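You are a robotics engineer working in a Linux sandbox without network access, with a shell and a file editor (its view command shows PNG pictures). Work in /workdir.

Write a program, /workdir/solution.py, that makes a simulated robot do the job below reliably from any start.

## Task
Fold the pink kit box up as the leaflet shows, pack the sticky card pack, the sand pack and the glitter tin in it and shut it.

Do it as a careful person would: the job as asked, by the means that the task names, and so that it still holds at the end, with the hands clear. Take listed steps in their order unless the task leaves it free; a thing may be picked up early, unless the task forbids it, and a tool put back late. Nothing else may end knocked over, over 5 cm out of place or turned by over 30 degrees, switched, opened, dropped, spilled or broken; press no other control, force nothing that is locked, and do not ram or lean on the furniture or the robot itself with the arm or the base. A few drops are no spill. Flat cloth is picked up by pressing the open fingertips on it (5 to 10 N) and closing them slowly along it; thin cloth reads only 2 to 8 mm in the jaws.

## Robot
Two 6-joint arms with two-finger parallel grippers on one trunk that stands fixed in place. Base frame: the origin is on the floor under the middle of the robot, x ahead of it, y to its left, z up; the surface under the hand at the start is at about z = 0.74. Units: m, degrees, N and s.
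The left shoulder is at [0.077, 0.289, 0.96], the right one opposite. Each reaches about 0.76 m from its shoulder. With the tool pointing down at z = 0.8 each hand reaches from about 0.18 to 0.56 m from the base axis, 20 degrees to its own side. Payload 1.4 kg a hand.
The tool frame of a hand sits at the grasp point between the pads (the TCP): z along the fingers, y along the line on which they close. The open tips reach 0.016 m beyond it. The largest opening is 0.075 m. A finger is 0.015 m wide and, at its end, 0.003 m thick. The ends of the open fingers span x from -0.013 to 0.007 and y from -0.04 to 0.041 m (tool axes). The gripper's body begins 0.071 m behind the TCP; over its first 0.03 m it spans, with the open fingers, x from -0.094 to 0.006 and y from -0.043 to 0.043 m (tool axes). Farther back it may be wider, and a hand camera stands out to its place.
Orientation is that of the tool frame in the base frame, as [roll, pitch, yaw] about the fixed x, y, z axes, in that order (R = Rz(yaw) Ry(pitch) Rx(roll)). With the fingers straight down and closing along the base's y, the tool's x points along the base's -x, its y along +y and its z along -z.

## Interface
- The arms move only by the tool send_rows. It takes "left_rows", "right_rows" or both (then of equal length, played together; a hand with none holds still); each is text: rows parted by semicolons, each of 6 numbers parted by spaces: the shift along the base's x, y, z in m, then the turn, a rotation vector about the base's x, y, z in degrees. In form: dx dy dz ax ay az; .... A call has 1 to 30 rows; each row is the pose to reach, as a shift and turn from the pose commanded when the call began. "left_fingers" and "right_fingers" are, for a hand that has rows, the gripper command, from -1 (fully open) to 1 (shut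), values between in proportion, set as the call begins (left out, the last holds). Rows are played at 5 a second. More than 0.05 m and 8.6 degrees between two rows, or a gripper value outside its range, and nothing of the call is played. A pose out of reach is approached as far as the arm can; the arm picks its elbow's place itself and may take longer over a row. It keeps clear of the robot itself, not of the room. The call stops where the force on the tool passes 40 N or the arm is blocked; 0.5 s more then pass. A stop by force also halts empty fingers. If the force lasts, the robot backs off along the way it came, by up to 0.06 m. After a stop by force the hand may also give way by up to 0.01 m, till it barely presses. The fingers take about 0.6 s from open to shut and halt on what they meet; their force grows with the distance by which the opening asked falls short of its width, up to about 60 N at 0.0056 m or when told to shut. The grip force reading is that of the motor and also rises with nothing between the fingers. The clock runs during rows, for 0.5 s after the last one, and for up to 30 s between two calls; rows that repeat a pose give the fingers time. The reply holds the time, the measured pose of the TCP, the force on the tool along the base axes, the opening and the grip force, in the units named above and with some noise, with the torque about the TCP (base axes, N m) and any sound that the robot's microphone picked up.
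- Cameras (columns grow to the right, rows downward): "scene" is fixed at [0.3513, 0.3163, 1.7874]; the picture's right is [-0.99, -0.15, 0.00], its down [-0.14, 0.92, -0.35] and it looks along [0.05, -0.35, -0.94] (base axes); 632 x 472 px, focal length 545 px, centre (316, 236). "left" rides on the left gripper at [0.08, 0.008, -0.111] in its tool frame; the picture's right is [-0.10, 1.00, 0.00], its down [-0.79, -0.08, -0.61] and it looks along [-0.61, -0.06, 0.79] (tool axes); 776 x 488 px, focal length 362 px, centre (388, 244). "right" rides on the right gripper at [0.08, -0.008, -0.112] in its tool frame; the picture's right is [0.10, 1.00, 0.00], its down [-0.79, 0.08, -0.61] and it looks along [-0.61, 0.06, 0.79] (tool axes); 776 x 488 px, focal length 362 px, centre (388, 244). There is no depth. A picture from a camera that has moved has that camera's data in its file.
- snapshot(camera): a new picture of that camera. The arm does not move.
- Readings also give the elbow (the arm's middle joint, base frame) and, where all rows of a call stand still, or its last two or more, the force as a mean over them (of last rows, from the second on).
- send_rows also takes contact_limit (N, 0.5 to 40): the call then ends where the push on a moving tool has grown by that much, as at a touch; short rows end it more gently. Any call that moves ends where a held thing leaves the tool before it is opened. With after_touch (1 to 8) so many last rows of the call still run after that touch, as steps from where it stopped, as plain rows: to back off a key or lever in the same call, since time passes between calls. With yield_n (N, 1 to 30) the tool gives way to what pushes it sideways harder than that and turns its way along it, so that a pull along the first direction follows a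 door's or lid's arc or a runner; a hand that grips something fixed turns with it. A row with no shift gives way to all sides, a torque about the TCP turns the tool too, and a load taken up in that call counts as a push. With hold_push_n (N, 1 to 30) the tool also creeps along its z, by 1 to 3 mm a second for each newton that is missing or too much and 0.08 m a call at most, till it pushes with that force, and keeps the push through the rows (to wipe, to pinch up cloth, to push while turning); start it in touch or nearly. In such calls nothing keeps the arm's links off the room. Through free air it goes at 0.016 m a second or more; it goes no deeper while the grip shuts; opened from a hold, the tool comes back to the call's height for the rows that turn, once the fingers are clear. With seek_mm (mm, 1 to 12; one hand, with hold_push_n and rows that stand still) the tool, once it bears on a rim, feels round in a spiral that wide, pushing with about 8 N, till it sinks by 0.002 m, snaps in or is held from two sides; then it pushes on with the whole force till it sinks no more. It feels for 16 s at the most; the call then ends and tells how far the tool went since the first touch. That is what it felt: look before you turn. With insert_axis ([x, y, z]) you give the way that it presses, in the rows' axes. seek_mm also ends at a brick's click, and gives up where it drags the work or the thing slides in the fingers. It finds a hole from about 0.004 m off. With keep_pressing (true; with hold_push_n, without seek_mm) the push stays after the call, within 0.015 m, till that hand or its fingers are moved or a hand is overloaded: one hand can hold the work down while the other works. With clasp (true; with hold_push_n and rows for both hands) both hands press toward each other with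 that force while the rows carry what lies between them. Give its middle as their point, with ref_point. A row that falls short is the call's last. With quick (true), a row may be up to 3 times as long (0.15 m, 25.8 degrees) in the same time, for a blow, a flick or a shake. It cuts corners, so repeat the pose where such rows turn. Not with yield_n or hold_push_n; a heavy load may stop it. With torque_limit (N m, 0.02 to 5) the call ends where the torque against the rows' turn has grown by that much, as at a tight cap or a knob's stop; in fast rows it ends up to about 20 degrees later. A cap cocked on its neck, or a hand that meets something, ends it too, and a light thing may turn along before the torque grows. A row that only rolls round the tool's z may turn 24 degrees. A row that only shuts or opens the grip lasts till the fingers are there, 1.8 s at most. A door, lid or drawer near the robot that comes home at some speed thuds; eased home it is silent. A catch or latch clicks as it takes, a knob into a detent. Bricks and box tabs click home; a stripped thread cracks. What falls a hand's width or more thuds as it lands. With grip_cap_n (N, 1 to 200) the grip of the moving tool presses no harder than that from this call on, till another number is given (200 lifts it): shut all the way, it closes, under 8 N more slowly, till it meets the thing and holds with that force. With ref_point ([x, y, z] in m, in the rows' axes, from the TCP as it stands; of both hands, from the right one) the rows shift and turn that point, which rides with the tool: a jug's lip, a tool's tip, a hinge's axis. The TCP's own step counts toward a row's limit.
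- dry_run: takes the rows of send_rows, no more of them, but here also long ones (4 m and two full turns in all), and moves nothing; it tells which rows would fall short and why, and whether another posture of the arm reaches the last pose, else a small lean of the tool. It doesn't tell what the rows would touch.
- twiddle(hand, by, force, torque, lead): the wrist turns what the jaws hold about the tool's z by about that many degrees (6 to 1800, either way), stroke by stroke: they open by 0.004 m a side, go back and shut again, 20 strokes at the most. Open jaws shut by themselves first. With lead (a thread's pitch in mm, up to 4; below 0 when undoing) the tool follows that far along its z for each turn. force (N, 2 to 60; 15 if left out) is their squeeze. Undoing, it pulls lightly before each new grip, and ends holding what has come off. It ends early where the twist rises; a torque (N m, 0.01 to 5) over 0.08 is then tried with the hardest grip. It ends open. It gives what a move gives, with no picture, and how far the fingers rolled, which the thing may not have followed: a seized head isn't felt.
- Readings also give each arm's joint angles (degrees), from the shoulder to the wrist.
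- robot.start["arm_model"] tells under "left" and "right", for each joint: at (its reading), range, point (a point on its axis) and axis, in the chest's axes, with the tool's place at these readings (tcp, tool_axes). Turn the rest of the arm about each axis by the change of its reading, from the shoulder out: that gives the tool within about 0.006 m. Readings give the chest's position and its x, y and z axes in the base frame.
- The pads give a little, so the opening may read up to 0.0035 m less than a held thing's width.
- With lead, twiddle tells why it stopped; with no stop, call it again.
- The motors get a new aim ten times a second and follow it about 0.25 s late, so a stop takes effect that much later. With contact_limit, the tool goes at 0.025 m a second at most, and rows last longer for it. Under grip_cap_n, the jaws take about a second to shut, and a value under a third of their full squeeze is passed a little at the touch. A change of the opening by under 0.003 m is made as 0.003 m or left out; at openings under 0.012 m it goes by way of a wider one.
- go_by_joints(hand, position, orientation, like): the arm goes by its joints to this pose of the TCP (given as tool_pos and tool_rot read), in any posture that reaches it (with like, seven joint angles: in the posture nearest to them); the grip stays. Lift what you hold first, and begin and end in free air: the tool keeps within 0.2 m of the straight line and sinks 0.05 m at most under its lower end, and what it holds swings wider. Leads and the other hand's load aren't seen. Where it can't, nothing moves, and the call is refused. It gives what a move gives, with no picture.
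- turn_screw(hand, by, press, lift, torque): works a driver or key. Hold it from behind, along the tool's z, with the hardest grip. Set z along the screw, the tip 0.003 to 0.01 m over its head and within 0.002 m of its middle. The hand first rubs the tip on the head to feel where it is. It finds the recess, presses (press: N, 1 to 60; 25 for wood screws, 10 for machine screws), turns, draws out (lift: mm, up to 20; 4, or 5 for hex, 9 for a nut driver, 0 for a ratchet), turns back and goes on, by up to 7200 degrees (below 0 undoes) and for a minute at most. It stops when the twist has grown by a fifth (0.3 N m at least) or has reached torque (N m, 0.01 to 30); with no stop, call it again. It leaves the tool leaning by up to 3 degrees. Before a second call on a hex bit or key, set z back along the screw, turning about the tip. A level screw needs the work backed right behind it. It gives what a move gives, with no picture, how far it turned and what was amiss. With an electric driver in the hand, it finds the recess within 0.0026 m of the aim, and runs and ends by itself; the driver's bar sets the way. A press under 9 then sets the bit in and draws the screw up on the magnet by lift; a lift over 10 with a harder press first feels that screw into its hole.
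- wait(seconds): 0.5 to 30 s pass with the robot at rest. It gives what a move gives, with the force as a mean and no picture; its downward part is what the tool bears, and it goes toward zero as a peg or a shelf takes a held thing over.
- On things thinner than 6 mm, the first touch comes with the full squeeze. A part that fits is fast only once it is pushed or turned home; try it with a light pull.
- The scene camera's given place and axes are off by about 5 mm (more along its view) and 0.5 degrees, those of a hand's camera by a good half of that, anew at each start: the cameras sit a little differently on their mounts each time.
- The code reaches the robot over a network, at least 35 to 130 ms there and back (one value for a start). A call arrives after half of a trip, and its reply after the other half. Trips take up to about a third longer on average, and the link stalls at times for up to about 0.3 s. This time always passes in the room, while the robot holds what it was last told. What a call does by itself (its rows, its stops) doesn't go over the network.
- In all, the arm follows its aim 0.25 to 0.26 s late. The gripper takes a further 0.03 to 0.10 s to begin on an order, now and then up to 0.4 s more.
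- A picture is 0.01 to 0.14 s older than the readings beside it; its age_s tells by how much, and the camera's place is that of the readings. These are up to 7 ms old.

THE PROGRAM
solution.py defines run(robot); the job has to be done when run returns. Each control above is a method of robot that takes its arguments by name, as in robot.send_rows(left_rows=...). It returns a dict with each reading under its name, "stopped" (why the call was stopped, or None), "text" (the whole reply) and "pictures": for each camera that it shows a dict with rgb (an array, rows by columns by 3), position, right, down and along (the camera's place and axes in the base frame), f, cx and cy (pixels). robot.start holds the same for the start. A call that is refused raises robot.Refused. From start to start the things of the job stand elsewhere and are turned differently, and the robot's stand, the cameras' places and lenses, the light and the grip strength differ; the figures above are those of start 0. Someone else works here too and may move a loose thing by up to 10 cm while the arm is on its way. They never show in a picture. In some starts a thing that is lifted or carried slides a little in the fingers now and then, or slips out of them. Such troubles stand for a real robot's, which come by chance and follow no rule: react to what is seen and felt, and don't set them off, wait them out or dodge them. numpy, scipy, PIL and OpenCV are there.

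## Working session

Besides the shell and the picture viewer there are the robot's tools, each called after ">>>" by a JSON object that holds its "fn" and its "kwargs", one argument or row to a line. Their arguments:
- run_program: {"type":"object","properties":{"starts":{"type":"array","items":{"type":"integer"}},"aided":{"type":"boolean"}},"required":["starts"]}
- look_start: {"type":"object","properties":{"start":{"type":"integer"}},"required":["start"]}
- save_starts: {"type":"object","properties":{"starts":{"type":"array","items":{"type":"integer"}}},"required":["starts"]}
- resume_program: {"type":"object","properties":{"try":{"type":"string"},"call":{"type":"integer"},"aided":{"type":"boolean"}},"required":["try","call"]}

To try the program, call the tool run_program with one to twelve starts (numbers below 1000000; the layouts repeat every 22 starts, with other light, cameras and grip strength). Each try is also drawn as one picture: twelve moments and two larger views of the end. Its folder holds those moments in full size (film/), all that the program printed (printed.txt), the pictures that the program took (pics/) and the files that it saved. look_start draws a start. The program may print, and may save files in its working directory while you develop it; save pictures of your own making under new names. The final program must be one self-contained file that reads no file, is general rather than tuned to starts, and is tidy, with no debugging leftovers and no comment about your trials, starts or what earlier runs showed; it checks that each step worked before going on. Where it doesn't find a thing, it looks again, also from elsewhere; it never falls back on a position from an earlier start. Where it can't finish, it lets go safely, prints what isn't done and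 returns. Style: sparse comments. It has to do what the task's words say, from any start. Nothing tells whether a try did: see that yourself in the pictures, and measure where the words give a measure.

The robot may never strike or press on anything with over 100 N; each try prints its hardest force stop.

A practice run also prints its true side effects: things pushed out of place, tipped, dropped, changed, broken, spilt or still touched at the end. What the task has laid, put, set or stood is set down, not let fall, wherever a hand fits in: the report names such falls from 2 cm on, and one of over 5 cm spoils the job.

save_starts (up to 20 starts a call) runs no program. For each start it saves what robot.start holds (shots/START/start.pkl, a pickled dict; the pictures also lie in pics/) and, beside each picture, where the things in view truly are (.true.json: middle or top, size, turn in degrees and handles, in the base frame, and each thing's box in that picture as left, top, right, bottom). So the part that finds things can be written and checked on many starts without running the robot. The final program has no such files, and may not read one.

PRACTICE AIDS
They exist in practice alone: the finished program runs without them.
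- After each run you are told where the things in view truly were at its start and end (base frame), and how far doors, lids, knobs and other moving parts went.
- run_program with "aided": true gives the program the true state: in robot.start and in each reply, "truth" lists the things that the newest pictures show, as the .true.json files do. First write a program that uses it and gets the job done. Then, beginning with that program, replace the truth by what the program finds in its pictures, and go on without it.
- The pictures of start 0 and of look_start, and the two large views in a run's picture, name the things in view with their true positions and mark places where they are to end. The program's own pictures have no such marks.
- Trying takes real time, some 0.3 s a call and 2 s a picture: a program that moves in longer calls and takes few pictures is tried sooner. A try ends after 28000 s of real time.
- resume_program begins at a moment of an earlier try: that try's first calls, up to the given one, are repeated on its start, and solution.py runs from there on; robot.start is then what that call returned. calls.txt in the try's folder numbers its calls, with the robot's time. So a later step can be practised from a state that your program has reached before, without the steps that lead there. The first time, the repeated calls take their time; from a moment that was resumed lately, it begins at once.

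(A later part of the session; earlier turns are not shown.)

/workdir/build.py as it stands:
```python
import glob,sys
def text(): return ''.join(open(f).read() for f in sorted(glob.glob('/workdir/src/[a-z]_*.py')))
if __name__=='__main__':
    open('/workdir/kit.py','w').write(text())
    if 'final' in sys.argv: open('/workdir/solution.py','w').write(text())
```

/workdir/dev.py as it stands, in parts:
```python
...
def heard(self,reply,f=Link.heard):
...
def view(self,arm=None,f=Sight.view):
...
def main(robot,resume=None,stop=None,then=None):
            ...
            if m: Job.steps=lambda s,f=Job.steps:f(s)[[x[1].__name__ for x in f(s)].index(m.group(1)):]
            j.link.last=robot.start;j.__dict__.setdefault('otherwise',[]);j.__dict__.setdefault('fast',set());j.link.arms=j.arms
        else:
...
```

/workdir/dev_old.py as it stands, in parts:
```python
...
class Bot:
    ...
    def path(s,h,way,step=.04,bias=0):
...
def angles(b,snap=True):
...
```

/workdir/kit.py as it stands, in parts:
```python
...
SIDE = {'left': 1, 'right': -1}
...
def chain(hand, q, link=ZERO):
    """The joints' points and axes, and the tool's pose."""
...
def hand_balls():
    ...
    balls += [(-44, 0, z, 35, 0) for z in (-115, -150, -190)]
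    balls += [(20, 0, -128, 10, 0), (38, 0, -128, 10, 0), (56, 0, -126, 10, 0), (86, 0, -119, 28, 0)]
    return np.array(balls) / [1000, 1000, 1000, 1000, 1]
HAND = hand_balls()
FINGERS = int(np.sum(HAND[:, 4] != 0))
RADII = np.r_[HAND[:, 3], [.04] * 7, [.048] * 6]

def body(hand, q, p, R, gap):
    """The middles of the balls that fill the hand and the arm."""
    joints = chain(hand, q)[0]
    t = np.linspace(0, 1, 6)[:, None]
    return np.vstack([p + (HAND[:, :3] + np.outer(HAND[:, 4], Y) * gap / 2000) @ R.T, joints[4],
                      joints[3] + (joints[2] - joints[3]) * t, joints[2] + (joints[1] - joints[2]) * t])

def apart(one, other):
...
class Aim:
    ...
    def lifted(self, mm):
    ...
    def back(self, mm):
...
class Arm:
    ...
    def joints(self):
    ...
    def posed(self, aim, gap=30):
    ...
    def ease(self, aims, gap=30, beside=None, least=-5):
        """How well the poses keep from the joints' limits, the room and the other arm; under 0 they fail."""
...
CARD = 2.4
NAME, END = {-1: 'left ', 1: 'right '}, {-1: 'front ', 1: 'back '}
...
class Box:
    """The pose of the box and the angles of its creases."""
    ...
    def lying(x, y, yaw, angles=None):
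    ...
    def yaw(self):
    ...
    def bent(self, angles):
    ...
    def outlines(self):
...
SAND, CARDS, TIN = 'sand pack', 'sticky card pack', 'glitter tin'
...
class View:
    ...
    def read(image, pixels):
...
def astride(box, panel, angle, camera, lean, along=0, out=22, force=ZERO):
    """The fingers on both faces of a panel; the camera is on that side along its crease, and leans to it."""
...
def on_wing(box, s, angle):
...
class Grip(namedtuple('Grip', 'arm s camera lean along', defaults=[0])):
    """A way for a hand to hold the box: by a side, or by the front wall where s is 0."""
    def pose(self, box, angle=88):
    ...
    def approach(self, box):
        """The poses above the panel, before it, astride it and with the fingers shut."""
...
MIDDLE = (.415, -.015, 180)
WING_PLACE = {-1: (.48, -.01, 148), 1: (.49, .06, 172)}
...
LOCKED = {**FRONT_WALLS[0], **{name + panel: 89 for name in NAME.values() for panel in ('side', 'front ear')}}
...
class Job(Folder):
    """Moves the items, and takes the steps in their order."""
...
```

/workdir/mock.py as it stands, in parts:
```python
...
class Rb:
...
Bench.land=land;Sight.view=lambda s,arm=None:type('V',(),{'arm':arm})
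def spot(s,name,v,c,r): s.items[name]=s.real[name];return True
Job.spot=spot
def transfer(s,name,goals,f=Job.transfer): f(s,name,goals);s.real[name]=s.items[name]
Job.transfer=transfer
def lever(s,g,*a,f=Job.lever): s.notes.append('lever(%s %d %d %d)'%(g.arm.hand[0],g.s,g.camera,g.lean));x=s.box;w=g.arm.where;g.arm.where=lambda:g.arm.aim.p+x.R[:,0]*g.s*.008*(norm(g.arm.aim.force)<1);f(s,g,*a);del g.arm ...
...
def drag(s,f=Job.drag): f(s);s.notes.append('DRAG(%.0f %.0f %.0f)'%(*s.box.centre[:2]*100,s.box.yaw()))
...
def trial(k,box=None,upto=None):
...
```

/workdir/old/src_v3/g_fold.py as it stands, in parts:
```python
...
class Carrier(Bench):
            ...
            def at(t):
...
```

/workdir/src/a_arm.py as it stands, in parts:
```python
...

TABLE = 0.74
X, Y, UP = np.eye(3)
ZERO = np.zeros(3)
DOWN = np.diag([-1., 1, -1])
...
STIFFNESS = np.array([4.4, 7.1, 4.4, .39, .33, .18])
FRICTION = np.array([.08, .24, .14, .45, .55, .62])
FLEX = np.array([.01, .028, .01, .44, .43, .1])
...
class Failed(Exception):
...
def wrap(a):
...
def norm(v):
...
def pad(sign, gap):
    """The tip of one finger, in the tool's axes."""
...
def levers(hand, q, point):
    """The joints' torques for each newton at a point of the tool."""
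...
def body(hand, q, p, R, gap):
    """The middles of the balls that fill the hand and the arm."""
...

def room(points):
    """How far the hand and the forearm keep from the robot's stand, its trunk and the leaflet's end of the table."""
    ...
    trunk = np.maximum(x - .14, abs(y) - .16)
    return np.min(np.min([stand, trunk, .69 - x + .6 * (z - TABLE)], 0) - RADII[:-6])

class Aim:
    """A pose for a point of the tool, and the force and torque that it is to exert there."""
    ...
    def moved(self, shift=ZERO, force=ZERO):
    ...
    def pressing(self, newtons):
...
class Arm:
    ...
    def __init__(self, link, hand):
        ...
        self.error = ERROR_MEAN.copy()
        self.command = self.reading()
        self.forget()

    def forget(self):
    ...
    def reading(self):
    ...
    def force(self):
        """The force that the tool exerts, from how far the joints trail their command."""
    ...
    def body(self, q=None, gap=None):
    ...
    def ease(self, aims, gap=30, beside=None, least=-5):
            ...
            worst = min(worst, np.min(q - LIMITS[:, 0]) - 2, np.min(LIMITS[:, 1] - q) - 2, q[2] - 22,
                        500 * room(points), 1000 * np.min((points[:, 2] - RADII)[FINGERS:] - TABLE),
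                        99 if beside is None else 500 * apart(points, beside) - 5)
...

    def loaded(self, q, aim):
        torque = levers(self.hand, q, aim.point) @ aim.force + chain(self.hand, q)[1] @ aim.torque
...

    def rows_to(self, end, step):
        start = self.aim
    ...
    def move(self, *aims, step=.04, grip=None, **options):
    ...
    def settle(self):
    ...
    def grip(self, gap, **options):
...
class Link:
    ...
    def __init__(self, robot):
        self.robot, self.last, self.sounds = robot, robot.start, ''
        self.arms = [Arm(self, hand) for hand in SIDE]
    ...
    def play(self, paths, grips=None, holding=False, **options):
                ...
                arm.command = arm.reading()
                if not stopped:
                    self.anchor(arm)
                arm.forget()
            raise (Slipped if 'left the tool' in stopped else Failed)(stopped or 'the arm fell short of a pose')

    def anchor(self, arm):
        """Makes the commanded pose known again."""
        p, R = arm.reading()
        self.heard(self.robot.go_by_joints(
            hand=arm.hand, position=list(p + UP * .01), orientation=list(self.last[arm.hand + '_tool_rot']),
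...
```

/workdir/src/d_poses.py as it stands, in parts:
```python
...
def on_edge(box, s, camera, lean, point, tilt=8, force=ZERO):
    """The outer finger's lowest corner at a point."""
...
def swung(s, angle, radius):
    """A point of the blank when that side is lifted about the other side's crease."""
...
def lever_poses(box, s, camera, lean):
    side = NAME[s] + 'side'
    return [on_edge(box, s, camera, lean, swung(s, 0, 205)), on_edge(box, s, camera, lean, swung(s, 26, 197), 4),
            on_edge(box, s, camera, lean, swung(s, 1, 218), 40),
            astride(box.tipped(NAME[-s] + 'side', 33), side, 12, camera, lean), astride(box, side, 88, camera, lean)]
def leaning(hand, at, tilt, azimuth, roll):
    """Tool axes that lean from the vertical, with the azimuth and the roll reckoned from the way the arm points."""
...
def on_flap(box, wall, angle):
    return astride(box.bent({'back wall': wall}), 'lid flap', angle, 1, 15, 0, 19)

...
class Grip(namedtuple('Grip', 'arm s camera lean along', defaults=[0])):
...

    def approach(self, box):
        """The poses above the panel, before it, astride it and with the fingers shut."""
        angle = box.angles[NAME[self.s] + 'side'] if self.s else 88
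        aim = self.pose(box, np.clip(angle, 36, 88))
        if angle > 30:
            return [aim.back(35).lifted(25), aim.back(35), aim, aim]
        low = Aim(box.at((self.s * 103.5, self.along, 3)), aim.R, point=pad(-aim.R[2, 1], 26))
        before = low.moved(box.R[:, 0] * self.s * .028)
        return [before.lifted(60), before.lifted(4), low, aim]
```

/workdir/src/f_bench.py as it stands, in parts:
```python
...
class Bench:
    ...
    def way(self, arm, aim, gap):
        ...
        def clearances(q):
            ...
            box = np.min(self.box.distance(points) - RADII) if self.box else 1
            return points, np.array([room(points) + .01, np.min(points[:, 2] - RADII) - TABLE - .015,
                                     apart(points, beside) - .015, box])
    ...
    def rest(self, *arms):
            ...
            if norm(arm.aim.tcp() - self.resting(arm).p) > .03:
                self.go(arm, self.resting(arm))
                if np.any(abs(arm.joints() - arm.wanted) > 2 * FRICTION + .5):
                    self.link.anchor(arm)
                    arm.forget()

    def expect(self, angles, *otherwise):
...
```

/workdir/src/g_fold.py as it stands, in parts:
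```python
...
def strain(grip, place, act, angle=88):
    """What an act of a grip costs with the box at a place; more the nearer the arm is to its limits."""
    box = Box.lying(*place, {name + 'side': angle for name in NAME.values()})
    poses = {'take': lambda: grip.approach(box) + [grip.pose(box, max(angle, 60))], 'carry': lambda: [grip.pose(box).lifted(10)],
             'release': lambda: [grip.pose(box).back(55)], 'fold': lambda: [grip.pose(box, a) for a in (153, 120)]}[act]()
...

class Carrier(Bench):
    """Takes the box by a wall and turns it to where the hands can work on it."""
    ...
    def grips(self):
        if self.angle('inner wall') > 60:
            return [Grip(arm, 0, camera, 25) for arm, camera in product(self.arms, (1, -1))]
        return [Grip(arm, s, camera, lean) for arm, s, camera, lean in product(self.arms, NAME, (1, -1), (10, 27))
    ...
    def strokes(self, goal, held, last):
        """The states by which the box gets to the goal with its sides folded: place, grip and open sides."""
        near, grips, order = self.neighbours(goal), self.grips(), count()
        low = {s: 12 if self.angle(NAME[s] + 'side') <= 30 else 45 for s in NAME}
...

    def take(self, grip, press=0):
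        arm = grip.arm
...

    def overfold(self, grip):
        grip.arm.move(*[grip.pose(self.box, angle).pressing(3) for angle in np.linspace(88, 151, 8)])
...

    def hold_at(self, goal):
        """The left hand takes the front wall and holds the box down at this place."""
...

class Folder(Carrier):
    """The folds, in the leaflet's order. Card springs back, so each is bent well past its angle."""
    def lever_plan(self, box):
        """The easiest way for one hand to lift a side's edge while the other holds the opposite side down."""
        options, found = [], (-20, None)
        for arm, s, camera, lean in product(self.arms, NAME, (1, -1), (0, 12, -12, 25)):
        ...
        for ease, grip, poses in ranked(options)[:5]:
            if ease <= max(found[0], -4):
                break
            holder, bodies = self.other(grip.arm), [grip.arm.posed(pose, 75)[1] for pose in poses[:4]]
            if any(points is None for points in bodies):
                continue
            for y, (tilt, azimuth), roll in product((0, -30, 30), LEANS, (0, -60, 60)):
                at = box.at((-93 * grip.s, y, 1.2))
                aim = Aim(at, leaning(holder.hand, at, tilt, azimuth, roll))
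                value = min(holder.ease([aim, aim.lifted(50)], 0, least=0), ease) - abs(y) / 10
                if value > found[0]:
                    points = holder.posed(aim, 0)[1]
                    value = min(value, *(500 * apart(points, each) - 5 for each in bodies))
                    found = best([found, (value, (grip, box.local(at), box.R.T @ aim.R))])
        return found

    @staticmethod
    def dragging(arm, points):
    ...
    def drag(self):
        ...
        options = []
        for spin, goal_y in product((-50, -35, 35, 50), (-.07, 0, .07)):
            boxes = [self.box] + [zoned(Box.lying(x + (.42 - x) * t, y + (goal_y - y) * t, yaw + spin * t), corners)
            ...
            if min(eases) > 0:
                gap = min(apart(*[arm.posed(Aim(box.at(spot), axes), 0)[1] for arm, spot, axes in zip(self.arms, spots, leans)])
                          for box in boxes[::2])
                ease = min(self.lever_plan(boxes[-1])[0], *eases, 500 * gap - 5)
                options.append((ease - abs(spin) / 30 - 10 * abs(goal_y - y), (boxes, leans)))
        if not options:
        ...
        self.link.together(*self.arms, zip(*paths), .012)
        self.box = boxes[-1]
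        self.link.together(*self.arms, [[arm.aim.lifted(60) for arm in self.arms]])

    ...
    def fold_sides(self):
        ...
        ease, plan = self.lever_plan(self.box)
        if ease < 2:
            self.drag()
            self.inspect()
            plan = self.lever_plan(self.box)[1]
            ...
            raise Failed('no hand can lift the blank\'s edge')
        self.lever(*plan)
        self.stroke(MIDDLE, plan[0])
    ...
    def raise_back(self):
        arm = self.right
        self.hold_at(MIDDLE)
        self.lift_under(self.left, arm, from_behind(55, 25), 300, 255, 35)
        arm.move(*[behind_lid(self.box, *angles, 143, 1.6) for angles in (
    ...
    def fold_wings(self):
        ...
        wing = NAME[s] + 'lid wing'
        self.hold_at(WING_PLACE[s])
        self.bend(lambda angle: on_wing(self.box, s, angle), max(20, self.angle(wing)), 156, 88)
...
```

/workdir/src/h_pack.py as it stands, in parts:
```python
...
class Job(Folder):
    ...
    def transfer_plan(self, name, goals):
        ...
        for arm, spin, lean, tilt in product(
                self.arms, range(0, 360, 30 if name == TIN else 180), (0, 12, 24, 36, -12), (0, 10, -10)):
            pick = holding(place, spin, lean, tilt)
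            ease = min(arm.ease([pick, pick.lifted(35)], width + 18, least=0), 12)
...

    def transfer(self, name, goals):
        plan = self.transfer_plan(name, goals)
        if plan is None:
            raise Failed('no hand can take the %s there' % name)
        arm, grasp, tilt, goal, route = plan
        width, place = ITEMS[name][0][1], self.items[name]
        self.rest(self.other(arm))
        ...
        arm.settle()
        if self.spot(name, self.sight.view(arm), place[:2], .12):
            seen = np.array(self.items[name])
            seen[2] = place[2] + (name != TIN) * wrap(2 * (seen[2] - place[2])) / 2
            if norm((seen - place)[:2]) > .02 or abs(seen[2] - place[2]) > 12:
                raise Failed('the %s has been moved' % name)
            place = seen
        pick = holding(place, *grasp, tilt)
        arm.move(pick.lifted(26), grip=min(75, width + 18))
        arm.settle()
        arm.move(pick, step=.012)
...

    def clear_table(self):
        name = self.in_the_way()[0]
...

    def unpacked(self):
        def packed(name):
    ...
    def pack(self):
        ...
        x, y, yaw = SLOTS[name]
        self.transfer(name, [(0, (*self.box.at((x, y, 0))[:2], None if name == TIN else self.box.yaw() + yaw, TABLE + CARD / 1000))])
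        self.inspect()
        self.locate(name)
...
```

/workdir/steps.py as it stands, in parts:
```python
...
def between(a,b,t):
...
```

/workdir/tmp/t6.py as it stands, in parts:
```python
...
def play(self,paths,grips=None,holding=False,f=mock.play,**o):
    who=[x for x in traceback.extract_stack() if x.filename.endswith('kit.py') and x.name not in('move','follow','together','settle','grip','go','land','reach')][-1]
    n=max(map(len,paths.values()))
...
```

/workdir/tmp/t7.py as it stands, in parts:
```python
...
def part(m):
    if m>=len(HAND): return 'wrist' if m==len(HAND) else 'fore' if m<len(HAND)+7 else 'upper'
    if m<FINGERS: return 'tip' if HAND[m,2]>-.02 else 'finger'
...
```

```bash
cd /workdir && python3 - <<'E'
p='src/a_arm.py';s=open(p).read()
s=s.replace("RADII = np.r_[HAND[:, 3], [.04] * 7, [.048] * 6]","RADII = np.r_[HAND[:, 3], [.036] * 3, [.046] * 12]")
s=s.replace("""    joints = chain(hand, q)[0]
    t = np.linspace(0, 1, 6)[:, None]
    return np.vstack([p + (HAND[:, :3] + np.outer(HAND[:, 4], Y) * gap / 2000) @ R.T, joints[4],
""","""    joints, axes = chain(hand, q)[:2]
    t = np.linspace(0, 1, 6)[:, None]
    wrist = joints[4] + np.outer([0, 0, .74], joints[3] - joints[4]) + np.outer([0, .07, .03], axes[4] * SIDE[hand])
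    return np.vstack([p + (HAND[:, :3] + np.outer(HAND[:, 4], Y) * gap / 2000) @ R.T, wrist,
""")
s=s.replace("(86, 0, -119, 28, 0)]","(86, 0, -119, 28, 0)]")
open(p,'w').write(s)
p='tmp/t7.py';s=open(p).read()
s=s.replace("'wrist' if m==len(HAND) else 'fore' if m<len(HAND)+7","'wrist' if m<len(HAND)+3 else 'fore' if m<len(HAND)+9");open(p,'w').write(s)
p='tmp/t6.py';s=open(p).read()
s=s.replace("who=[x for x in traceback.extract_stack() if x.filename.endswith('kit.py') and","who=[x for x in traceback.extract_stack() if x.name not in ('play',) and");open(p,'w').write(s)
E
python3 build.py; python3 tmp/t7.py | grep -v body;python3 tmp/t6.py 1; python3 tmp/t6.py
```

```text
('cam', 'cam') -8 -19 -39* -46*
('cam', 'finger') 13 7 5 -9 -11 -11 -11* -12* -14 -19* -20*
('cam', 'fore') -10
('cam', 'motor') -13 -15 -18* -26 -27* -29 -29 -30* -37* -40
('cam', 'rail') 12 -11 -13* -17* -19* -21 -25* -26* -29* -30* -31* -32* -32* -34* -34* -36* -37
('cam', 'stalk') -13* -26 -28*
('cam', 'tip') -8 -11* -12* -14* -15* -20* -27
('cam', 'wrist') -7 -11 -14 -19 -19 -25
('finger', 'finger') 0 -1 -8 -9 -12 -13* -16 -18* -19 -22
('finger', 'fore') 19
('finger', 'motor') 14 -31
('finger', 'rail') 3 1 -3 -5 -8 -8 -9 -10 -10 -11* -11 -15 -16* -16 -17 -18* -19 -19* -21* -21 -21* -22* -22 -22* -22* -23* -24 -26 -26* -26
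('finger', 'stalk') -7 -14
('finger', 'tip') -4 -8 -10 -11*
('finger', 'wrist') 25 25 25 23 20 19 16 13 10 7 7 5 5 5 4 3 3 2 1 1 0 -3
('fore', 'rail') 27 26 16 4 0
('fore', 'wrist') 5 5 4 3 3 1 0 0 -2 -5 -13
('motor', 'rail') 14 10
('motor', 'tip') -9
('motor', 'wrist') 1
('rail', 'rail') 1 -1 -6 -8 -10 -10 -11 -11* -13 -13 -14 -17 -18 -20* -22* -23* -25 -26 -26* -27 -28 -31* -31
('rail', 'tip') 16 15 9 7 6 -4 -10* -13 -14 -16 -16 -19
('rail', 'wrist') 18 18 17 15 13 12 8 4 3 1 1 0 0 0 -1 -3 -3 -4 -4 -5 -6 -6 -6 -7 -11 -16
('stalk', 'tip') -9
('tip', 'wrist') 21 17 7 4 4 3 0 -1 -5 -10
('wrist', 'wrist') 8 2 0 0 0 -3 -6 -6 -6 -9 -10
lever 62 1582 0 1 [-54.  12. -60.  12.]
rest 152 1217 0 [-79. -30. -86.  18.] [-12.   2.   6.   4.]
2 [  0.46   0.06 -57.  ] [] [335, 2031] 31s lever(l -1 -1 0) l-1(38 6 -57)2 fold_sides 12s r1(34 -1 -60)3 r1(37 -12 -135)5 l-1(42 -2 180)3 l-1(42 -2 180)0 r0(43 3 -180)1 l0(42 -2 180)2 r0(46 -1 165)2 l0(48 -1 148)1 l0(49 6 172)3 l0(42 -2 180)3
trial 140 49 0 1 1
search 511 1866 0 [-79. -30. -86.  18.] [-79.  30. -86.  18.]
peer 145 1845 12 1 [-79. -30. -86.  18.]
rest 77 1217 0 [ -9. -30. -86.  18.] [-79. -30. -86.  18.]
transfer 123 1965 1 1 [-79. -30. -86.  18.]
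lever 33 1579 13 [-5. -2. 12.  4.] [-56.  30. -86.  18.]
carry 110 1437 5 [-79.  30. -86.  18.] 1
release 32 1269 1 [  86.    0. -119.   28.] [-79. -10. -86.  18.]
take 125 1444 19 [-79.  30. -86.  18.] 1
overfold 116 1466 0 [-12.  -2.   6.   4.] 3
fold_ears 11 1622 19 [-79. -10. -86.  18.] [-79.  30. -86.  18.]
lift_under 172 1639 3 [ 4. -2. 12.  4.] [-12.  -2.   6.   4.]
raise_front 92 1654 10 [ 4. -2. 12.  4.] [-79. -30. -86.  18.]
roll_in 22 1670 0 [  86.    0. -119.   28.] [-79. -10. -86.  18.]
hold_at 250 1494 0 1 [-79. -10. -86.  18.]
raise_back 28 1704 16 1 [ 4.  2. 12.  4.]
bend -7 1719 21 1 2
shut -1 1768 0 [-1. -2. 12.  4.] [-5.  2. 12.  4.]
press_home 42 1780 2 [ -4. -11. -46.  11.] [-5.  2. 12.  4.]
```

```bash
cd /workdir && cat > tmp/t10.py <<'E'
import sys;sys.path.insert(0,'/workdir')
from mock import *
j=Job(Rb(2));L,R=j.arms
for s in (-1,1):
  out=[]
  x0,y0,w0=WING_PLACE[s]
  for dx,dy,dw in product((-.03,0,.02),(-.04,0,.04),(-12,0,12)):
    box=Box.lying(x0+dx,y0+dy,w0+dw,dict(LOCKED,**{'back wall':35,'lid':2}))
    poses=[on_wing(box,s,a) for a in (20,60,90,120,156)]+[on_wing(box,s,20).back(50),on_wing(box,s,88).back(45)]
    e=R.ease(poses,10)
    if e<3: continue
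    B=[R.posed(p,10)[1] for p in poses]
    for cam,lean,along in product((1,-1),(5,25,40),(-35,0,35)):
        g=Grip(L,0,cam,lean,along);el=L.ease(g.approach(box)+[g.pose(box).back(50)])
        if el<3: continue
        A=L.posed(g.pose(box),9)[1];out.append((round(min(apart(A,b) for b in B)*1000),round(e),round(el),(dx,dy,dw),cam,lean,along,round(1000*np.max(np.vstack(box.outlines())[:,0]))))
  print(s,[o for o in out if o[3]==(0,0,0)])
  for o in sorted(out,key=lambda o:-min(o[0]/4,o[1],o[2]))[:8]: print('  ',o)
E
python3 tmp/t10.py
```

```text
-1 [(161, 18, 13, (0, 0, 0), 1, 5, 35, 583), (161, 18, 36, (0, 0, 0), 1, 25, -35, 583), (161, 18, 25, (0, 0, 0), 1, 25, 0, 583), (165, 18, 14, (0, 0, 0), 1, 25, 35, 583), (160, 18, 18, (0, 0, 0), 1, 40, -35, 583), (163, 18, 8, (0, 0, 0), 1, 40, 0, 583), (170, 18, 11, (0, 0, 0), 1, 40, 35, 583)]
   (161, 18, 36, (0, 0, 0), 1, 25, -35, 583)
   (161, 18, 25, (0, 0, 0), 1, 25, 0, 583)
   (160, 18, 18, (0, 0, 0), 1, 40, -35, 583)
   (162, 16, 26, (0.02, -0.04, -12), 1, 25, 0, 604)
   (165, 16, 30, (0.02, -0.04, -12), 1, 25, 35, 604)
   (160, 16, 32, (0.02, -0.04, -12), 1, 40, -35, 604)
   (163, 16, 24, (0.02, -0.04, -12), 1, 40, 0, 604)
   (161, 16, 26, (0.02, 0, 0), 1, 25, -35, 603)
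1 [(165, 7, 18, (0, 0, 0), 1, 5, 0, 578), (158, 7, 27, (0, 0, 0), 1, 5, 35, 578), (160, 7, 26, (0, 0, 0), 1, 25, -35, 578), (151, 7, 14, (0, 0, 0), 1, 25, 0, 578), (142, 7, 15, (0, 0, 0), 1, 25, 35, 578), (148, 7, 13, (0, 0, 0), 1, 40, -35, 578), (142, 7, 13, (0, 0, 0), 1, 40, 0, 578), (140, 7, 11, (0, 0, 0), 1, 40, 35, 578)]
   (165, 8, 10, (0.02, 0, 0), 1, 5, 0, 598)
   (158, 8, 23, (0.02, 0, 0), 1, 5, 35, 598)
   (160, 8, 32, (0.02, 0, 0), 1, 25, -35, 598)
   (153, 8, 20, (0.02, 0, 0), 1, 25, 0, 598)
   (144, 8, 14, (0.02, 0, 0), 1, 25, 35, 598)
   (149, 8, 14, (0.02, 0, 0), 1, 40, -35, 598)
   (143, 8, 15, (0.02, 0, 0), 1, 40, 0, 598)
   (141, 8, 12, (0.02, 0, 0), 1, 40, 35, 598)
```

```bash
cd /workdir && cat > tmp/t10.py <<'E'
import sys;sys.path.insert(0,'/workdir')
from mock import *
j=Job(Rb(2));L,R=j.arms
out=[]
for dx,dy,dw,fl in product((0,.03),(-.03,0,.03),(-12,0,12),(0,15,30)):
    box=Box.lying(MIDDLE[0]+dx,MIDDLE[1]+dy,180+dw,dict(LOCKED,**{'back wall':35,'lid':2}))
    P=lambda a:astride(box.bent({'back wall': np.interp(a,[0,90],[35,20])}), 'lid flap', a, 1, fl, 0, 19)
    poses=[P(a) for a in (0,30,60,90,122)]+[P(0).back(50),P(70).back(45)]
    e=R.ease(poses,10)
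    if e<3: continue
    B=[R.posed(p,10)[1] for p in poses]
    for cam,lean,along in product((1,),(5,25,40),(-35,0,35)):
        g=Grip(L,0,cam,lean,along);el=L.ease(g.approach(box)+[g.pose(box).back(50)])
        if el<3: continue
        A=L.posed(g.pose(box),9)[1];out.append((round(min(apart(A,b) for b in B)*1000),round(e),round(el),(dx,dy,dw,fl),cam,lean,along))
print([o for o in out if o[3]==(0,0,0,15)])
for o in sorted(out,key=lambda o:-min(o[0]/4,o[1],o[2]))[:8]: print('  ',o)
E
python3 tmp/t10.py
```

```text
[(20, 21, 21, (0, 0, 0, 15), 1, 5, -35), (11, 21, 24, (0, 0, 0, 15), 1, 5, 0), (-7, 21, 12, (0, 0, 0, 15), 1, 5, 35), (-5, 21, 4, (0, 0, 0, 15), 1, 25, -35)]
   (53, 19, 18, (0.03, 0, 12, 30), 1, 5, -35)
   (56, 18, 13, (0.03, -0.03, 12, 30), 1, 5, -35)
   (49, 18, 22, (0.03, 0.03, 12, 30), 1, 5, -35)
   (46, 13, 28, (0, 0.03, 12, 30), 1, 5, -35)
   (50, 11, 25, (0, 0, 12, 30), 1, 5, -35)
   (42, 10, 16, (0, -0.03, 0, 30), 1, 5, -35)
   (51, 10, 21, (0, -0.03, 12, 30), 1, 5, -35)
   (40, 17, 12, (0.03, 0, 0, 30), 1, 5, -35)
```

```bash
cd /workdir && cat > tmp/t10.py <<'E'
import sys;sys.path.insert(0,'/workdir')
from mock import *
j=Job(Rb(2));L,R=j.arms
for lean,along in product((0,8,15,25),(-30,-15,0)):
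    g=Grip(L,0,1,lean,along);s=''
    for pl in (MIDDLE,*WING_PLACE.values()):
        box=Box.lying(*pl,dict(LOCKED,**{'back wall':35,'lid':2}));s+=' %3.0f'%L.ease(g.approach(box)+[g.pose(box).back(50),g.pose(box).lifted(35)])
    box=Box.lying(*MIDDLE,dict(LOCKED,**{'back wall':35,'lid':2}));A=L.posed(g.pose(box),9)[1]
    for fl in (15,22,30,36):
        P=lambda a:astride(box.bent({'back wall': np.interp(a,[0,90],[35,20])}), 'lid flap', a, 1, fl, 0, 19)
        poses=[P(a) for a in (0,30,60,90,122)]+[P(0).back(50),P(70).back(45)]
        s+='  fl%d e%.0f a%.0f'%(fl,R.ease(poses,10),1000*min(apart(A,R.posed(p,10)[1]) for p in poses))
    print(lean,along,s)
E
python3 tmp/t10.py
```

```text
0 -30   12 -99 -99  fl15 e21 a21  fl22 e16 a25  fl30 e13 a39  fl36 e6 a48
0 -15   16 -99 -99  fl15 e21 a21  fl22 e16 a25  fl30 e13 a35  fl36 e6 a49
0 0   19 -99   0  fl15 e21 a15  fl22 e16 a22  fl30 e13 a30  fl36 e6 a43
8 -30   28 -99  15  fl15 e21 a19  fl22 e16 a24  fl30 e13 a33  fl36 e6 a46
8 -15   24 -99  21  fl15 e21 a15  fl22 e16 a22  fl30 e13 a27  fl36 e6 a38
8 0   19 -99  25  fl15 e21 a5  fl22 e16 a12  fl30 e13 a24  fl36 e6 a33
15 -30   17 -99  34  fl15 e21 a9  fl22 e16 a22  fl30 e13 a26  fl36 e6 a35
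15 -15   12  13  36  fl15 e21 a-0  fl22 e16 a13  fl30 e13 a23  fl36 e6 a31
15 0    8  27  30  fl15 e21 a-7  fl22 e16 a6  fl30 e13 a12  fl36 e6 a24
25 -30    3  34  24  fl15 e21 a-6  fl22 e16 a8  fl30 e13 a14  fl36 e6 a24
25 -15   -1  29  19  fl15 e21 a-9  fl22 e16 a-0  fl30 e13 a7  fl36 e6 a14
25 0   -2  25  14  fl15 e21 a-7  fl22 e16 a-6  fl30 e13 a2  fl36 e6 a5
```

```bash
cd /workdir && python3 - <<'E'
def sub(p,*pairs):
    s=open(p).read()
    for a,b in zip(pairs[::2],pairs[1::2]):
        if isinstance(a,tuple): i=s.index(a[0]);k=s.index(a[1],i) if a[1] else len(s);s=s[:i]+b+s[k:]
        else:
            assert s.count(a)==1,(p,a,s.count(a));s=s.replace(a,b)
    open(p,'w').write(s)
open('/workdir/tmp/ed.py','w').write('''def sub(p,*pairs):
    p='/workdir/src/'+p if '/' not in p else p
    s=open(p).read()
    for a,b in zip(pairs[::2],pairs[1::2]):
        if isinstance(a,tuple): i=s.index(a[0]);k=s.index(a[1],i) if a[1] else len(s);s=s[:i]+b+s[k:]
        else:
            assert s.count(a)==1,(p,a,s.count(a));s=s.replace(a,b)
    open(p,'w').write(s)
''')
sub('src/a_arm.py',
'def room(points):','def room(points, far):',
'.69 - x + .6 * (z - TABLE)','far - x + .6 * (z - TABLE)',
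'500 * room(points), ','500 * room(points, self.link.far), ',
"TABLE = 0.74\n","TABLE = 0.74\nFAR = 0.69\n",
"self.robot, self.last, self.sounds = robot, robot.start, ''","self.robot, self.last, self.sounds, self.far = robot, robot.start, '', FAR",
"""        self.command = self.reading()
        self.forget()
""","""        self.command, self.adrift = self.reading(), False
        self.forget()
""",
("    def loaded(self, q, aim):","    def rows_to("),'''    def led(self, q, aim):
        """The joint angles to command for the aim's force."""
        torque = levers(self.hand, q, aim.point) @ aim.force + chain(self.hand, q)[1] @ aim.torque
        return q + torque * (1 / STIFFNESS + FLEX)

    def loaded(self, q, aim):
        return chain(self.hand, self.led(q, aim) + self.lead)[2:]

    def shapes(self, aim, gap):
        """The arm's balls as they truly stand, and as the robot reckons them when it keeps its arms apart."""
        q, points = self.posed(aim, gap)
        return points, body(self.hand, self.led(q, aim), *chain(self.hand, self.led(q, aim))[2:], gap)

''',
"""                if not stopped:
                    self.anchor(arm)
                arm.forget()
""","""                arm.adrift = True
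                if not stopped:
                    self.anchor(arm)
                arm.forget()
""",
("        self.heard(self.robot.go_by_joints(","    @staticmethod"),'''        with suppress(self.robot.Refused):
            self.heard(self.robot.go_by_joints(
                hand=arm.hand, position=list(p + UP * .01), orientation=list(self.last[arm.hand + '_tool_rot']),
                like=list(self.last[arm.hand + '_joint angles'])))
            arm.command, arm.adrift = (p + UP * .01, R), False

''',
"def room(points, far):",'''def between(shapes, others):
    return min(map(apart, shapes, others))


def room(points, far):''')
sub('src/f_bench.py',
'[room(points) + .01,','[room(points, self.link.far) + .01,',
"""                self.go(arm, self.resting(arm))
                if np.any(abs(arm.joints() - arm.wanted) > 2 * FRICTION + .5):
                    self.link.anchor(arm)
                    arm.forget()
""","""                self.go(arm, self.resting(arm))
            if arm.adrift:
                self.link.anchor(arm)
                arm.forget()
""")
sub('src/d_poses.py',
"on_edge(box, s, camera, lean, swung(s, 26, 197), 4),","on_edge(box, s, camera, lean, swung(s, 26, 197), 4, -swung(s, 26, 8) - 76.5 * s * X),",
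"'lid flap', angle, 1, 15, 0, 19)","'lid flap', angle, 1, 30, 0, 19)",
("    def approach(self, box):",None),'''    def approach(self, box):
        """The poses above the panel, before it and astride it."""
        aim = self.pose(box, np.clip(box.angles[NAME[self.s] + 'side'], 36, 88) if self.s else 88)
        return [aim.back(35).lifted(25), aim.back(35), aim]

    def scoop(self, box):
        """The same for a side that lies nearly flat, with the lower finger along the table."""
        axes = self.pose(box, 36).R
        low = Aim(box.at((self.s * 103.5, self.along, 3)), axes, point=pad(-axes[2, 1], 26))
        before = low.moved(box.R[:, 0] * self.s * .028)
        return [before.lifted(60), before.lifted(4), low]
''')
sub('src/g_fold.py',
"""    poses = {'take': lambda: grip.approach(box) + [grip.pose(box, max(angle, 60))], 'carry'""","""    poses = {'take': lambda: grip.approach(box) + [grip.pose(box, max(angle, 60))] + grip.scoop(box) * (angle <= 30),
             'carry'""",
"""            return [Grip(arm, 0, camera, 25) for arm, camera in product(self.arms, (1, -1))]""","""            return [Grip(arm, 0, camera, lean) for arm, camera, lean in product(self.arms, (1, -1), (8, 20))]""",
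"near, grips, order = self.neighbours(goal), self.grips(), count()","near, grips, order = self.neighbours(goal), self.grips() + [last] * bool(last), count()",
("    def take(self, grip, press=0):","    def overfold"),'''    def scoop(self, grip):
        """Bends up a side that lies too low for a deep grip."""
        arm = grip.arm
        self.reach(arm, lambda: grip.scoop(self.box)[0], 26)
        _, before, under = grip.scoop(self.box)
        arm.move(before)
        arm.settle()
        arm.move(under, step=.015)
        arm.move(grip.pose(self.box, 36), grip=0, step=.005)
        self.pinch(arm)
        self.expect({NAME[grip.s] + 'side': 48})
        arm.move(*[grip.pose(self.box, angle).lifted(9) for angle in (50, 75, 100, 75)], grip.pose(self.box, 48).lifted(3), step=.01)
        self.release(arm, 30, 40)

    def take(self, grip, press=0):
        arm = grip.arm
        if grip.s and self.angle(NAME[grip.s] + 'side') <= 30:
            self.scoop(grip)
        self.reach(arm, lambda: grip.approach(self.box)[0], 30)
        _, before, around = grip.approach(self.box)
        arm.move(before)
        arm.move(around, step=.015)
        arm.settle()
        self.pinch(arm, *((1, 5) if grip.s else (5, 12)))
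        arm.move(grip.pose(self.box).pressing(press), step=.01)

''',
("    def hold_at(self, goal):","class Folder"),'''    def hold_at(self, goal, lean, along=0):
        """The left hand takes the front wall and holds the box down at this place."""
        self.bring(goal, Grip(self.left, 0, 1, lean, along))
        self.left.move(self.left.aim.pressing(6))


''',
"""            holder, bodies = self.other(grip.arm), [grip.arm.posed(pose, 75)[1] for pose in poses[:4]]
            if any(points is None for points in bodies):
                continue
""","""            holder, shapes = self.other(grip.arm), [grip.arm.shapes(pose, 75) for pose in poses[:4]]
""",
"if ease <= max(found[0], -4):","if ease <= found[0]:",
"options, found = [], (-20, None)","options, found = [], (-1, None)",
"aim = Aim(at, leaning(holder.hand, at, tilt, azimuth, roll))","aim = Aim(at, leaning(holder.hand, at, tilt, azimuth, roll), -18 * UP)",
"""                    points = holder.posed(aim, 0)[1]
                    value = min(value, *(500 * apart(points, each) - 5 for each in bodies))
""","""                    holding = holder.shapes(aim, 0)
                    value = min(value, *(500 * between(holding, each) - 8 for each in shapes))
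""",
"""                gap = min(apart(*[arm.posed(Aim(box.at(spot), axes), 0)[1] for arm, spot, axes in zip(self.arms, spots, leans)])
                          for box in boxes[::2])
                ease = min(self.lever_plan(boxes[-1])[0], *eases, 500 * gap - 5)
""","""                gap = min(between(*[arm.shapes(Aim(box.at(spot), axes), 0) for arm, spot, axes in zip(self.arms, spots, leans)])
                          for box in boxes[::2])
                ease = min(self.lever_plan(boxes[7])[0], *eases, 500 * gap - 12)
""",
"product((-50, -35, 35, 50), (-.07, 0, .07))","product((-65, -45, 45, 65), (-.07, 0, .07))",
"        self.box = boxes[-1]\n","        self.box = boxes[7]\n",
("        if ease < 2:\n            self.drag()","        self.lever(*plan)"),"""        if ease < 2:
            return self.drag()
""",
"self.hold_at(MIDDLE)\n        self.lift_under","self.hold_at(MIDDLE, 8)\n        self.lift_under",
"self.hold_at(WING_PLACE[s])","self.hold_at(WING_PLACE[s], 20)",
"self.hold_at(MIDDLE)\n        self.bend","self.hold_at(MIDDLE, 8, -25)\n        self.bend",
)
sub('src/h_pack.py',
"                return True\n        return False\n","                self.link.far = max(FAR, *[place[0] + .06 for place in self.items.values()])\n                return True\n        return False\n",
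"(0, 12, 24, 36, -12)","(0, 12, 24, 36, 48, -12)",
("        if self.spot(name, self.sight.view(arm), place[:2], .12):","        pick = holding(place"),"""        if self.spot(name, self.sight.view(arm), place[:2], .12):
            seen = np.array(self.items[name])
            seen[2] = place[2] + (name != TIN) * wrap(2 * (seen[2] - place[2])) / 2
            if norm((seen - place)[:2]) > .02 or abs(seen[2] - place[2]) > 12:
                raise Failed('the %s has been moved' % name)
            place = seen
        elif place[3] == TABLE:
            raise Failed('the %s has gone from its place' % name)
""",
"""    def transfer(self, name, goals):
        plan = self.transfer_plan(name, goals)
        if plan is None:
            raise Failed('no hand can take the %s there' % name)
        arm, grasp, tilt, goal, route = plan
""","""    def transfer(self, name, arm, grasp, tilt, goal, route):
""",
("    def clear_table(self):","    def unpacked"),'''    def park(self, name):
        here, others = self.items[name][:2], [place[:2] for other, place in self.items.items() if other != name]
        plan = self.transfer_plan(name, [
            (-15 * norm(np.subtract(at, here)), (*at, None, TABLE)) for at in WAITING
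            if at[1] * here[1] > -.02 and all(norm(np.subtract(at, each)) > .105 for each in others)])
        if plan is None:
            raise Failed('no hand can take the %s' % name)
        self.transfer(name, *plan)

    def clear_table(self):
        name = self.in_the_way()[0]
        self.locate(name)
        if name in self.in_the_way():
            self.park(name)

''',
"""        self.transfer(name, [(0, (*self.box.at((x, y, 0))[:2], None if name == TIN else self.box.yaw() + yaw, TABLE + CARD / 1000))])
""","""        plan = self.transfer_plan(name, [(0, (*self.box.at((x, y, 0))[:2], None if name == TIN else self.box.yaw() + yaw,
                                              TABLE + CARD / 1000))])
        if plan is None:
            return self.park(name)
        self.transfer(name, *plan)
""")
sub('mock.py',"def transfer(s,name,goals,f=Job.transfer): f(s,name,goals);","def transfer(s,name,*a,f=Job.transfer): f(s,name,*a);",
"def spot(s,name,v,c,r): s.items[name]=s.real[name];return True","def spot(s,name,v,c,r): s.items[name]=s.real[name];s.link.far=max(FAR,*[p[0]+.06 for p in s.items.values()]);return True")
sub('dev.py',"j.link.arms=j.arms","j.link.arms=j.arms;j.link.__dict__.setdefault('far',FAR);[a.__dict__.setdefault('adrift',False) for a in j.arms]")
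E
grep -n "swung(s, 26, 8)" src/d_poses.py
```

```text
29:    return [on_edge(box, s, camera, lean, swung(s, 0, 205)), on_edge(box, s, camera, lean, swung(s, 26, 197), 4, -swung(s, 26, 8) - 76.5 * s * X),
```

```bash
cd /workdir && python3 - <<'E'
import sys;sys.path.insert(0,'tmp')
from ed import sub
sub('d_poses.py',("    return [on_edge(box, s, camera, lean, swung(s, 0, 205))","            on_edge(box, s, camera, lean, swung(s, 1, 218)"),"""    return [on_edge(box, s, camera, lean, swung(s, 0, 205)), on_edge(box, s, camera, lean, swung(s, 26, 197), 4, -8 * s * X),
""")
sub('g_fold.py',"options, found = [], (-1, None)","options, found = [], (0, None)")
E
python3 build.py; (python3 mock.py 'range(0,22,2)' '(1,2)' > tmp/o1.txt 2>&1 &  python3 mock.py 'range(1,22,2)' '(1,2)' > tmp/o2.txt 2>&1; wait); cat tmp/o1.txt tmp/o2.txt | cut -c1-200
```

```text
0 [  0.51  -0.08 -17.  ] [] [56, 442] 5s DRAG(37 -7 -49) lever(r 1 -1 12) r1(40 -9 -30)2 r1(37 -12 -135)7 l-1(42 -2 180)3 l-1(42 -2 180)0
2 [  0.46   0.06 -57.  ] [] [56, 411] 13s lever(l -1 -1 0) l-1(38 6 -57)2 fold_sides 12s r1(34 -1 -60)3 r1(37 -12 -135)5 l-1(42 -2 180)3 l-1(42 -2 180)0
4 [  0.51  -0.07 -25.  ] [] [56, 422] 5s DRAG(35 -7 -57) lever(r 1 -1 12) r1(33 -13 -90)2 r1(37 -12 -135)3 l-1(42 -2 180)3 l-1(42 -2 180)0
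6 [  0.47  -0.12 -41.  ] [] [56, 430] 4s DRAG(33 -8 -72) lever(r 1 -1 0) r1(34 -9 -60)1 r1(34 -5 -120)4 l-1(42 -2 180)4 l-1(42 -2 180)0
8 [  0.43   0.01 -87.  ] [] [46, 350] 2s lever(r 1 -1 0) r1(34 -9 -60)6 r1(34 -5 -120)4 l-1(42 -2 180)4 l-1(42 -2 180)0
10 [ 0.4  -0.05 69.  ] [] [54, 403] 13s lever(r -1 1 0) r-1(40 -5 69)0 fold_sides 12s l1(43 -5 60)2 l1(43 -1 75)1 r-1(42 -2 180)7 r-1(42 -2 180)0
12 [   0.45   -0.12 -113.  ] [] [46, 358] 2s lever(r 1 -1 0) r1(34 -13 -60)7 r1(34 -13 -120)4 l-1(42 -2 180)4 l-1(42 -2 180)0
14 [   0.48    0.01 -132.  ] [] [56, 440] 6s lever(r 1 -1 0) r1(40 1 -132)2 r1(44 11 135)8 r1(43 3 90)3 r-1(42 -2 180)6 r-1(42 -2 180)0
16 [  0.35   0.   -87.  ] [] [54, 393] 12s lever(l -1 -1 -12) l-1(33 -9 -75)3 fold_sides 11s r1(33 -9 -75)0 r1(37 -12 -135)4 l-1(42 -2 180)3 l-1(42 -2 180)0
18 [  0.36  -0.02 -93.  ] [] [54, 401] 12s lever(l -1 -1 0) l-1(36 -2 -93)0 fold_sides 11s r1(33 -9 -75)3 r1(37 -12 -135)4 l-1(42 -2 180)3 l-1(42 -2 180)0
20 [  0.42  -0.01 107.  ] [] [56, 397] 14s lever(r -1 1 0) r-1(43 -1 90)2 fold_sides 13s l1(43 3 75)1 l1(43 3 75)0 r-1(43 -1 165)6 r-1(42 -2 180)1
1 [  0.42  -0.04 -92.  ] [] [56, 403] 13s lever(l -1 -1 0) l-1(37 -4 -92)1 fold_sides 12s r1(33 -9 -75)3 r1(37 -12 -135)4 l-1(42 -2 180)3 l-1(42 -2 180)0
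3 [   0.34   -0.06 -117.  ] [] [56, 392] 13s lever(l -1 -1 0) l-1(33 -9 -90)2 fold_sides 12s r1(33 -9 -75)1 r1(37 -12 -135)4 l-1(42 -2 180)3 l-1(42 -2 180)0
5 [  0.47   0.08 131.  ] [] [46, 364] 4s lever(l 1 1 0) l1(42 9 60)6 l1(43 7 120)4 r-1(42 -2 180)4 r-1(42 -2 180)0
7 [  0.51  -0.12 -10.  ] [] [64, 493] 10s DRAG(38 -8 -42) lever(r 1 -1 25) r1(40 -9 30)5 r1(40 -9 30)0 r1(43 -5 120)6 r-1(42 -2 180)4 r-1(42 -2 180)0
9 [  0.41   0.01 -61.  ] [] [56, 405] 12s lever(l -1 -1 -12) l-1(38 1 -61)1 fold_sides 11s r1(34 -1 -60)2 r1(37 -12 -135)5 l-1(42 -2 180)3 l-1(42 -2 180)0
11 [ 0.4  -0.17 69.  ] [] [54, 405] 13s lever(r -1 1 0) r-1(40 -16 69)0 fold_sides 12s l1(43 -5 60)4 l1(43 -1 75)1 r-1(42 -2 180)7 r-1(42 -2 180)0
13 [ 0.4  -0.12 29.  ] gave up [44, 371] 12s DRAG(41 -9 -2) DRAG(37 -7 -48) lever(r 1 -1 25) r1(40 -1 15)4 r1(40 -1 15)0 
  FAIL a pose is out of the left hand's reach fold_sides:1621>stroke:1497>take:1479>reach:1263>go:1230>way:1197>solve:316 
  FAIL a pose is out of the left hand's reach fold_sides:1621>stroke:1497>take:1479>reach:1263>go:1230>way:1197>solve:316 
  FAIL a pose is out of the left hand's reach fold_sides:1621>stroke:1497>take:1479>reach:1263>go:1230>way:1197>solve:316
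15 [ 0.5   0.07 99.  ] [] [46, 346] 4s lever(l 1 1 0) l1(42 9 60)5 l1(43 7 120)4 r-1(42 -2 180)4 r-1(42 -2 180)0
17 [  0.48  -0.17 -11.  ] [] [64, 506] 10s DRAG(38 -10 -42) lever(r 1 -1 25) r1(40 -9 30)5 r1(40 -9 30)0 r1(43 -5 120)6 r-1(42 -2 180)4 r-1(42 -2 180)0
19 [  0.38  -0.   -74.  ] [] [46, 350] 2s lever(r 1 -1 0) r1(34 -9 -60)4 r1(34 -5 -120)4 l-1(42 -2 180)4 l-1(42 -2 180)0
21 [  0.31  -0.12 -78.  ] [] [46, 337] 2s lever(r 1 -1 0) r1(34 -13 -60)2 r1(37 -12 -135)5 l-1(42 -2 180)3 l-1(42 -2 180)0
```

```bash
cd /workdir && python3 - <<'E'
import sys;sys.path.insert(0,'tmp')
from ed import sub
sub('g_fold.py',("    box = Box.lying(*place, {name + 'side': angle for name in NAME.values()})","class Carrier"),'''    box = Box.lying(*place, {name + 'side': max(angle, 48) for name in NAME.values()})
    poses = {'take': lambda: grip.approach(box) + [grip.pose(box)] + grip.scoop(box) * (angle <= 30),
             'carry': lambda: [grip.pose(box).lifted(10)],
             'release': lambda: [grip.pose(box).back(55)],
             'fold': lambda: [grip.pose(box, 153), grip.pose(box, 120)]}[act]()
    ease = grip.arm.ease(poses, 30 if act in ('take', 'release') else 5, least=0) - (2 if act == 'fold' else 0)
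    return np.inf if ease <= 0 else max(0, 10 - ease) ** 2 / 10 + 3 * max(0, 4 - ease) ** 2


''')
E
python3 build.py; (python3 mock.py 'range(0,22,2)' '(1,2)' > tmp/o1.txt 2>&1 &  python3 mock.py 'range(1,22,2)' '(1,2)' > tmp/o2.txt 2>&1; wait); cat tmp/o1.txt tmp/o2.txt | cut -c1-200 | grep -B1 -e FAIL -e '^13' -e '^7'; cat > tmp/m4.py <<'E'
import sys;sys.path.insert(0,'/workdir')
import mock
from mock import *
L=mock.layout
for name,at in ((TIN,(.70,.33,0)),(TIN,(.74,.27,0)),(SAND,(.71,.3,20)),(SAND,(.71,.3,110)),(SAND,(.68,.15,60)),(CARDS,(.68,-.2,10)),(CARDS,(.68,-.2,100)),(CARDS,(.4,-.54,100)),(CARDS,(.2,-.3,30)),(SAND,(.19,.25,10)),(SAND,(.19,.25,100)),(TIN,(.2,.03,0)),(TIN,(.6,.47,0))):
    def layout(k):
        b,it=L(k);it[name]=(*at,TABLE);return b,it
    mock.layout=layout;print(name,at,end=' ');trial(2,upto=(0,1))
E
python3 tmp/m4.py | cut -c1-170 | uniq
```

```text
5 [  0.47   0.08 131.  ] [] [46, 364] 4s lever(l 1 1 0) l1(42 9 60)6 l1(43 7 120)4 r-1(42 -2 180)4 r-1(42 -2 180)0
7 [  0.51  -0.12 -10.  ] [] [64, 493] 10s DRAG(38 -8 -42) lever(r 1 -1 25) r1(40 -9 30)5 r1(40 -9 30)0 r1(43 -5 120)6 r-1(42 -2 180)4 r-1(42 -2 180)0
--
11 [ 0.4  -0.17 69.  ] [] [54, 402] 13s lever(r -1 1 0) r-1(40 -16 69)0 fold_sides 12s l1(43 -5 60)4 l1(44 3 90)2 r-1(42 -2 180)6 r-1(42 -2 180)0
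13 [ 0.4  -0.12 29.  ] gave up [44, 371] 13s DRAG(41 -9 -2) DRAG(37 -7 -48) lever(r 1 -1 25) r1(40 -1 15)4 r1(40 -1 15)0 
  FAIL a pose is out of the left hand's reach fold_sides:1622>stroke:1498>take:1480>reach:1263>go:1230>way:1197>solve:316 
  FAIL a pose is out of the left hand's reach fold_sides:1622>stroke:1498>take:1480>reach:1263>go:1230>way:1197>solve:316 
  FAIL a pose is out of the left hand's reach fold_sides:1622>stroke:1498>take:1480>reach:1263>go:1230>way:1197>solve:316
glitter tin (0.7, 0.33, 0) 2 [  0.46   0.06 -57.  ] gave up [39, 248] 5s 
  FAIL no hand can take the glitter tin clear_table:2003>park:1996 
  FAIL no hand can take the glitter tin clear_table:2003>park:1996
glitter tin (0.74, 0.27, 0) 2 [  0.46   0.06 -57.  ] [] [44, 240] 3s
sand pack (0.71, 0.3, 20) 2 [  0.46   0.06 -57.  ] [] [44, 250] 9s
sand pack (0.71, 0.3, 110) 2 [  0.46   0.06 -57.  ] gave up [11, 108] 1s 
  FAIL no hand can take the sand pack clear_table:2003>park:1996 
  FAIL no hand can take the sand pack clear_table:2003>park:1996
sand pack (0.68, 0.15, 60) 2 [  0.46   0.06 -57.  ] gave up [11, 110] 1s 
  FAIL no hand can take the sand pack clear_table:2003>park:1996 
  FAIL no hand can take the sand pack clear_table:2003>park:1996
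sticky card pack (0.68, -0.2, 10) 2 [  0.46   0.06 -57.  ] [] [44, 238] 10s clear_table 8s
sticky card pack (0.68, -0.2, 100) 2 [  0.46   0.06 -57.  ] gave up [25, 179] 1s 
  FAIL no hand can take the sticky card pack clear_table:2003>park:1996 
  FAIL no hand can take the sticky card pack clear_table:2003>park:1996
sticky card pack (0.4, -0.54, 100) 2 [  0.46   0.06 -57.  ] [] [35, 196] 9s
sticky card pack (0.2, -0.3, 30) 2 [  0.46   0.06 -57.  ] gave up [25, 175] 2s 
  FAIL no hand can take the sticky card pack clear_table:2003>park:1996 
  FAIL no hand can take the sticky card pack clear_table:2003>park:1996
sand pack (0.19, 0.25, 10) 2 [  0.46   0.06 -57.  ] gave up [14, 85] 1s 
  FAIL no hand can look there clear_table:2001>locate:1877>peer:1863 
  FAIL no hand can look there clear_table:2001>locate:1877>peer:1863
sand pack (0.19, 0.25, 100) 2 [  0.46   0.06 -57.  ] gave up [14, 85] 1s 
  FAIL no hand can look there clear_table:2001>locate:1877>peer:1863 
  FAIL no hand can look there clear_table:2001>locate:1877>peer:1863
glitter tin (0.2, 0.03, 0) 2 [  0.46   0.06 -57.  ] gave up [39, 213] 4s 
  FAIL no hand can take the glitter tin clear_table:2003>park:1996 
  FAIL no hand can take the glitter tin clear_table:2003>park:1996
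glitter tin (0.6, 0.47, 0) 2 [  0.46   0.06 -57.  ] [] [35, 191] 2s
```

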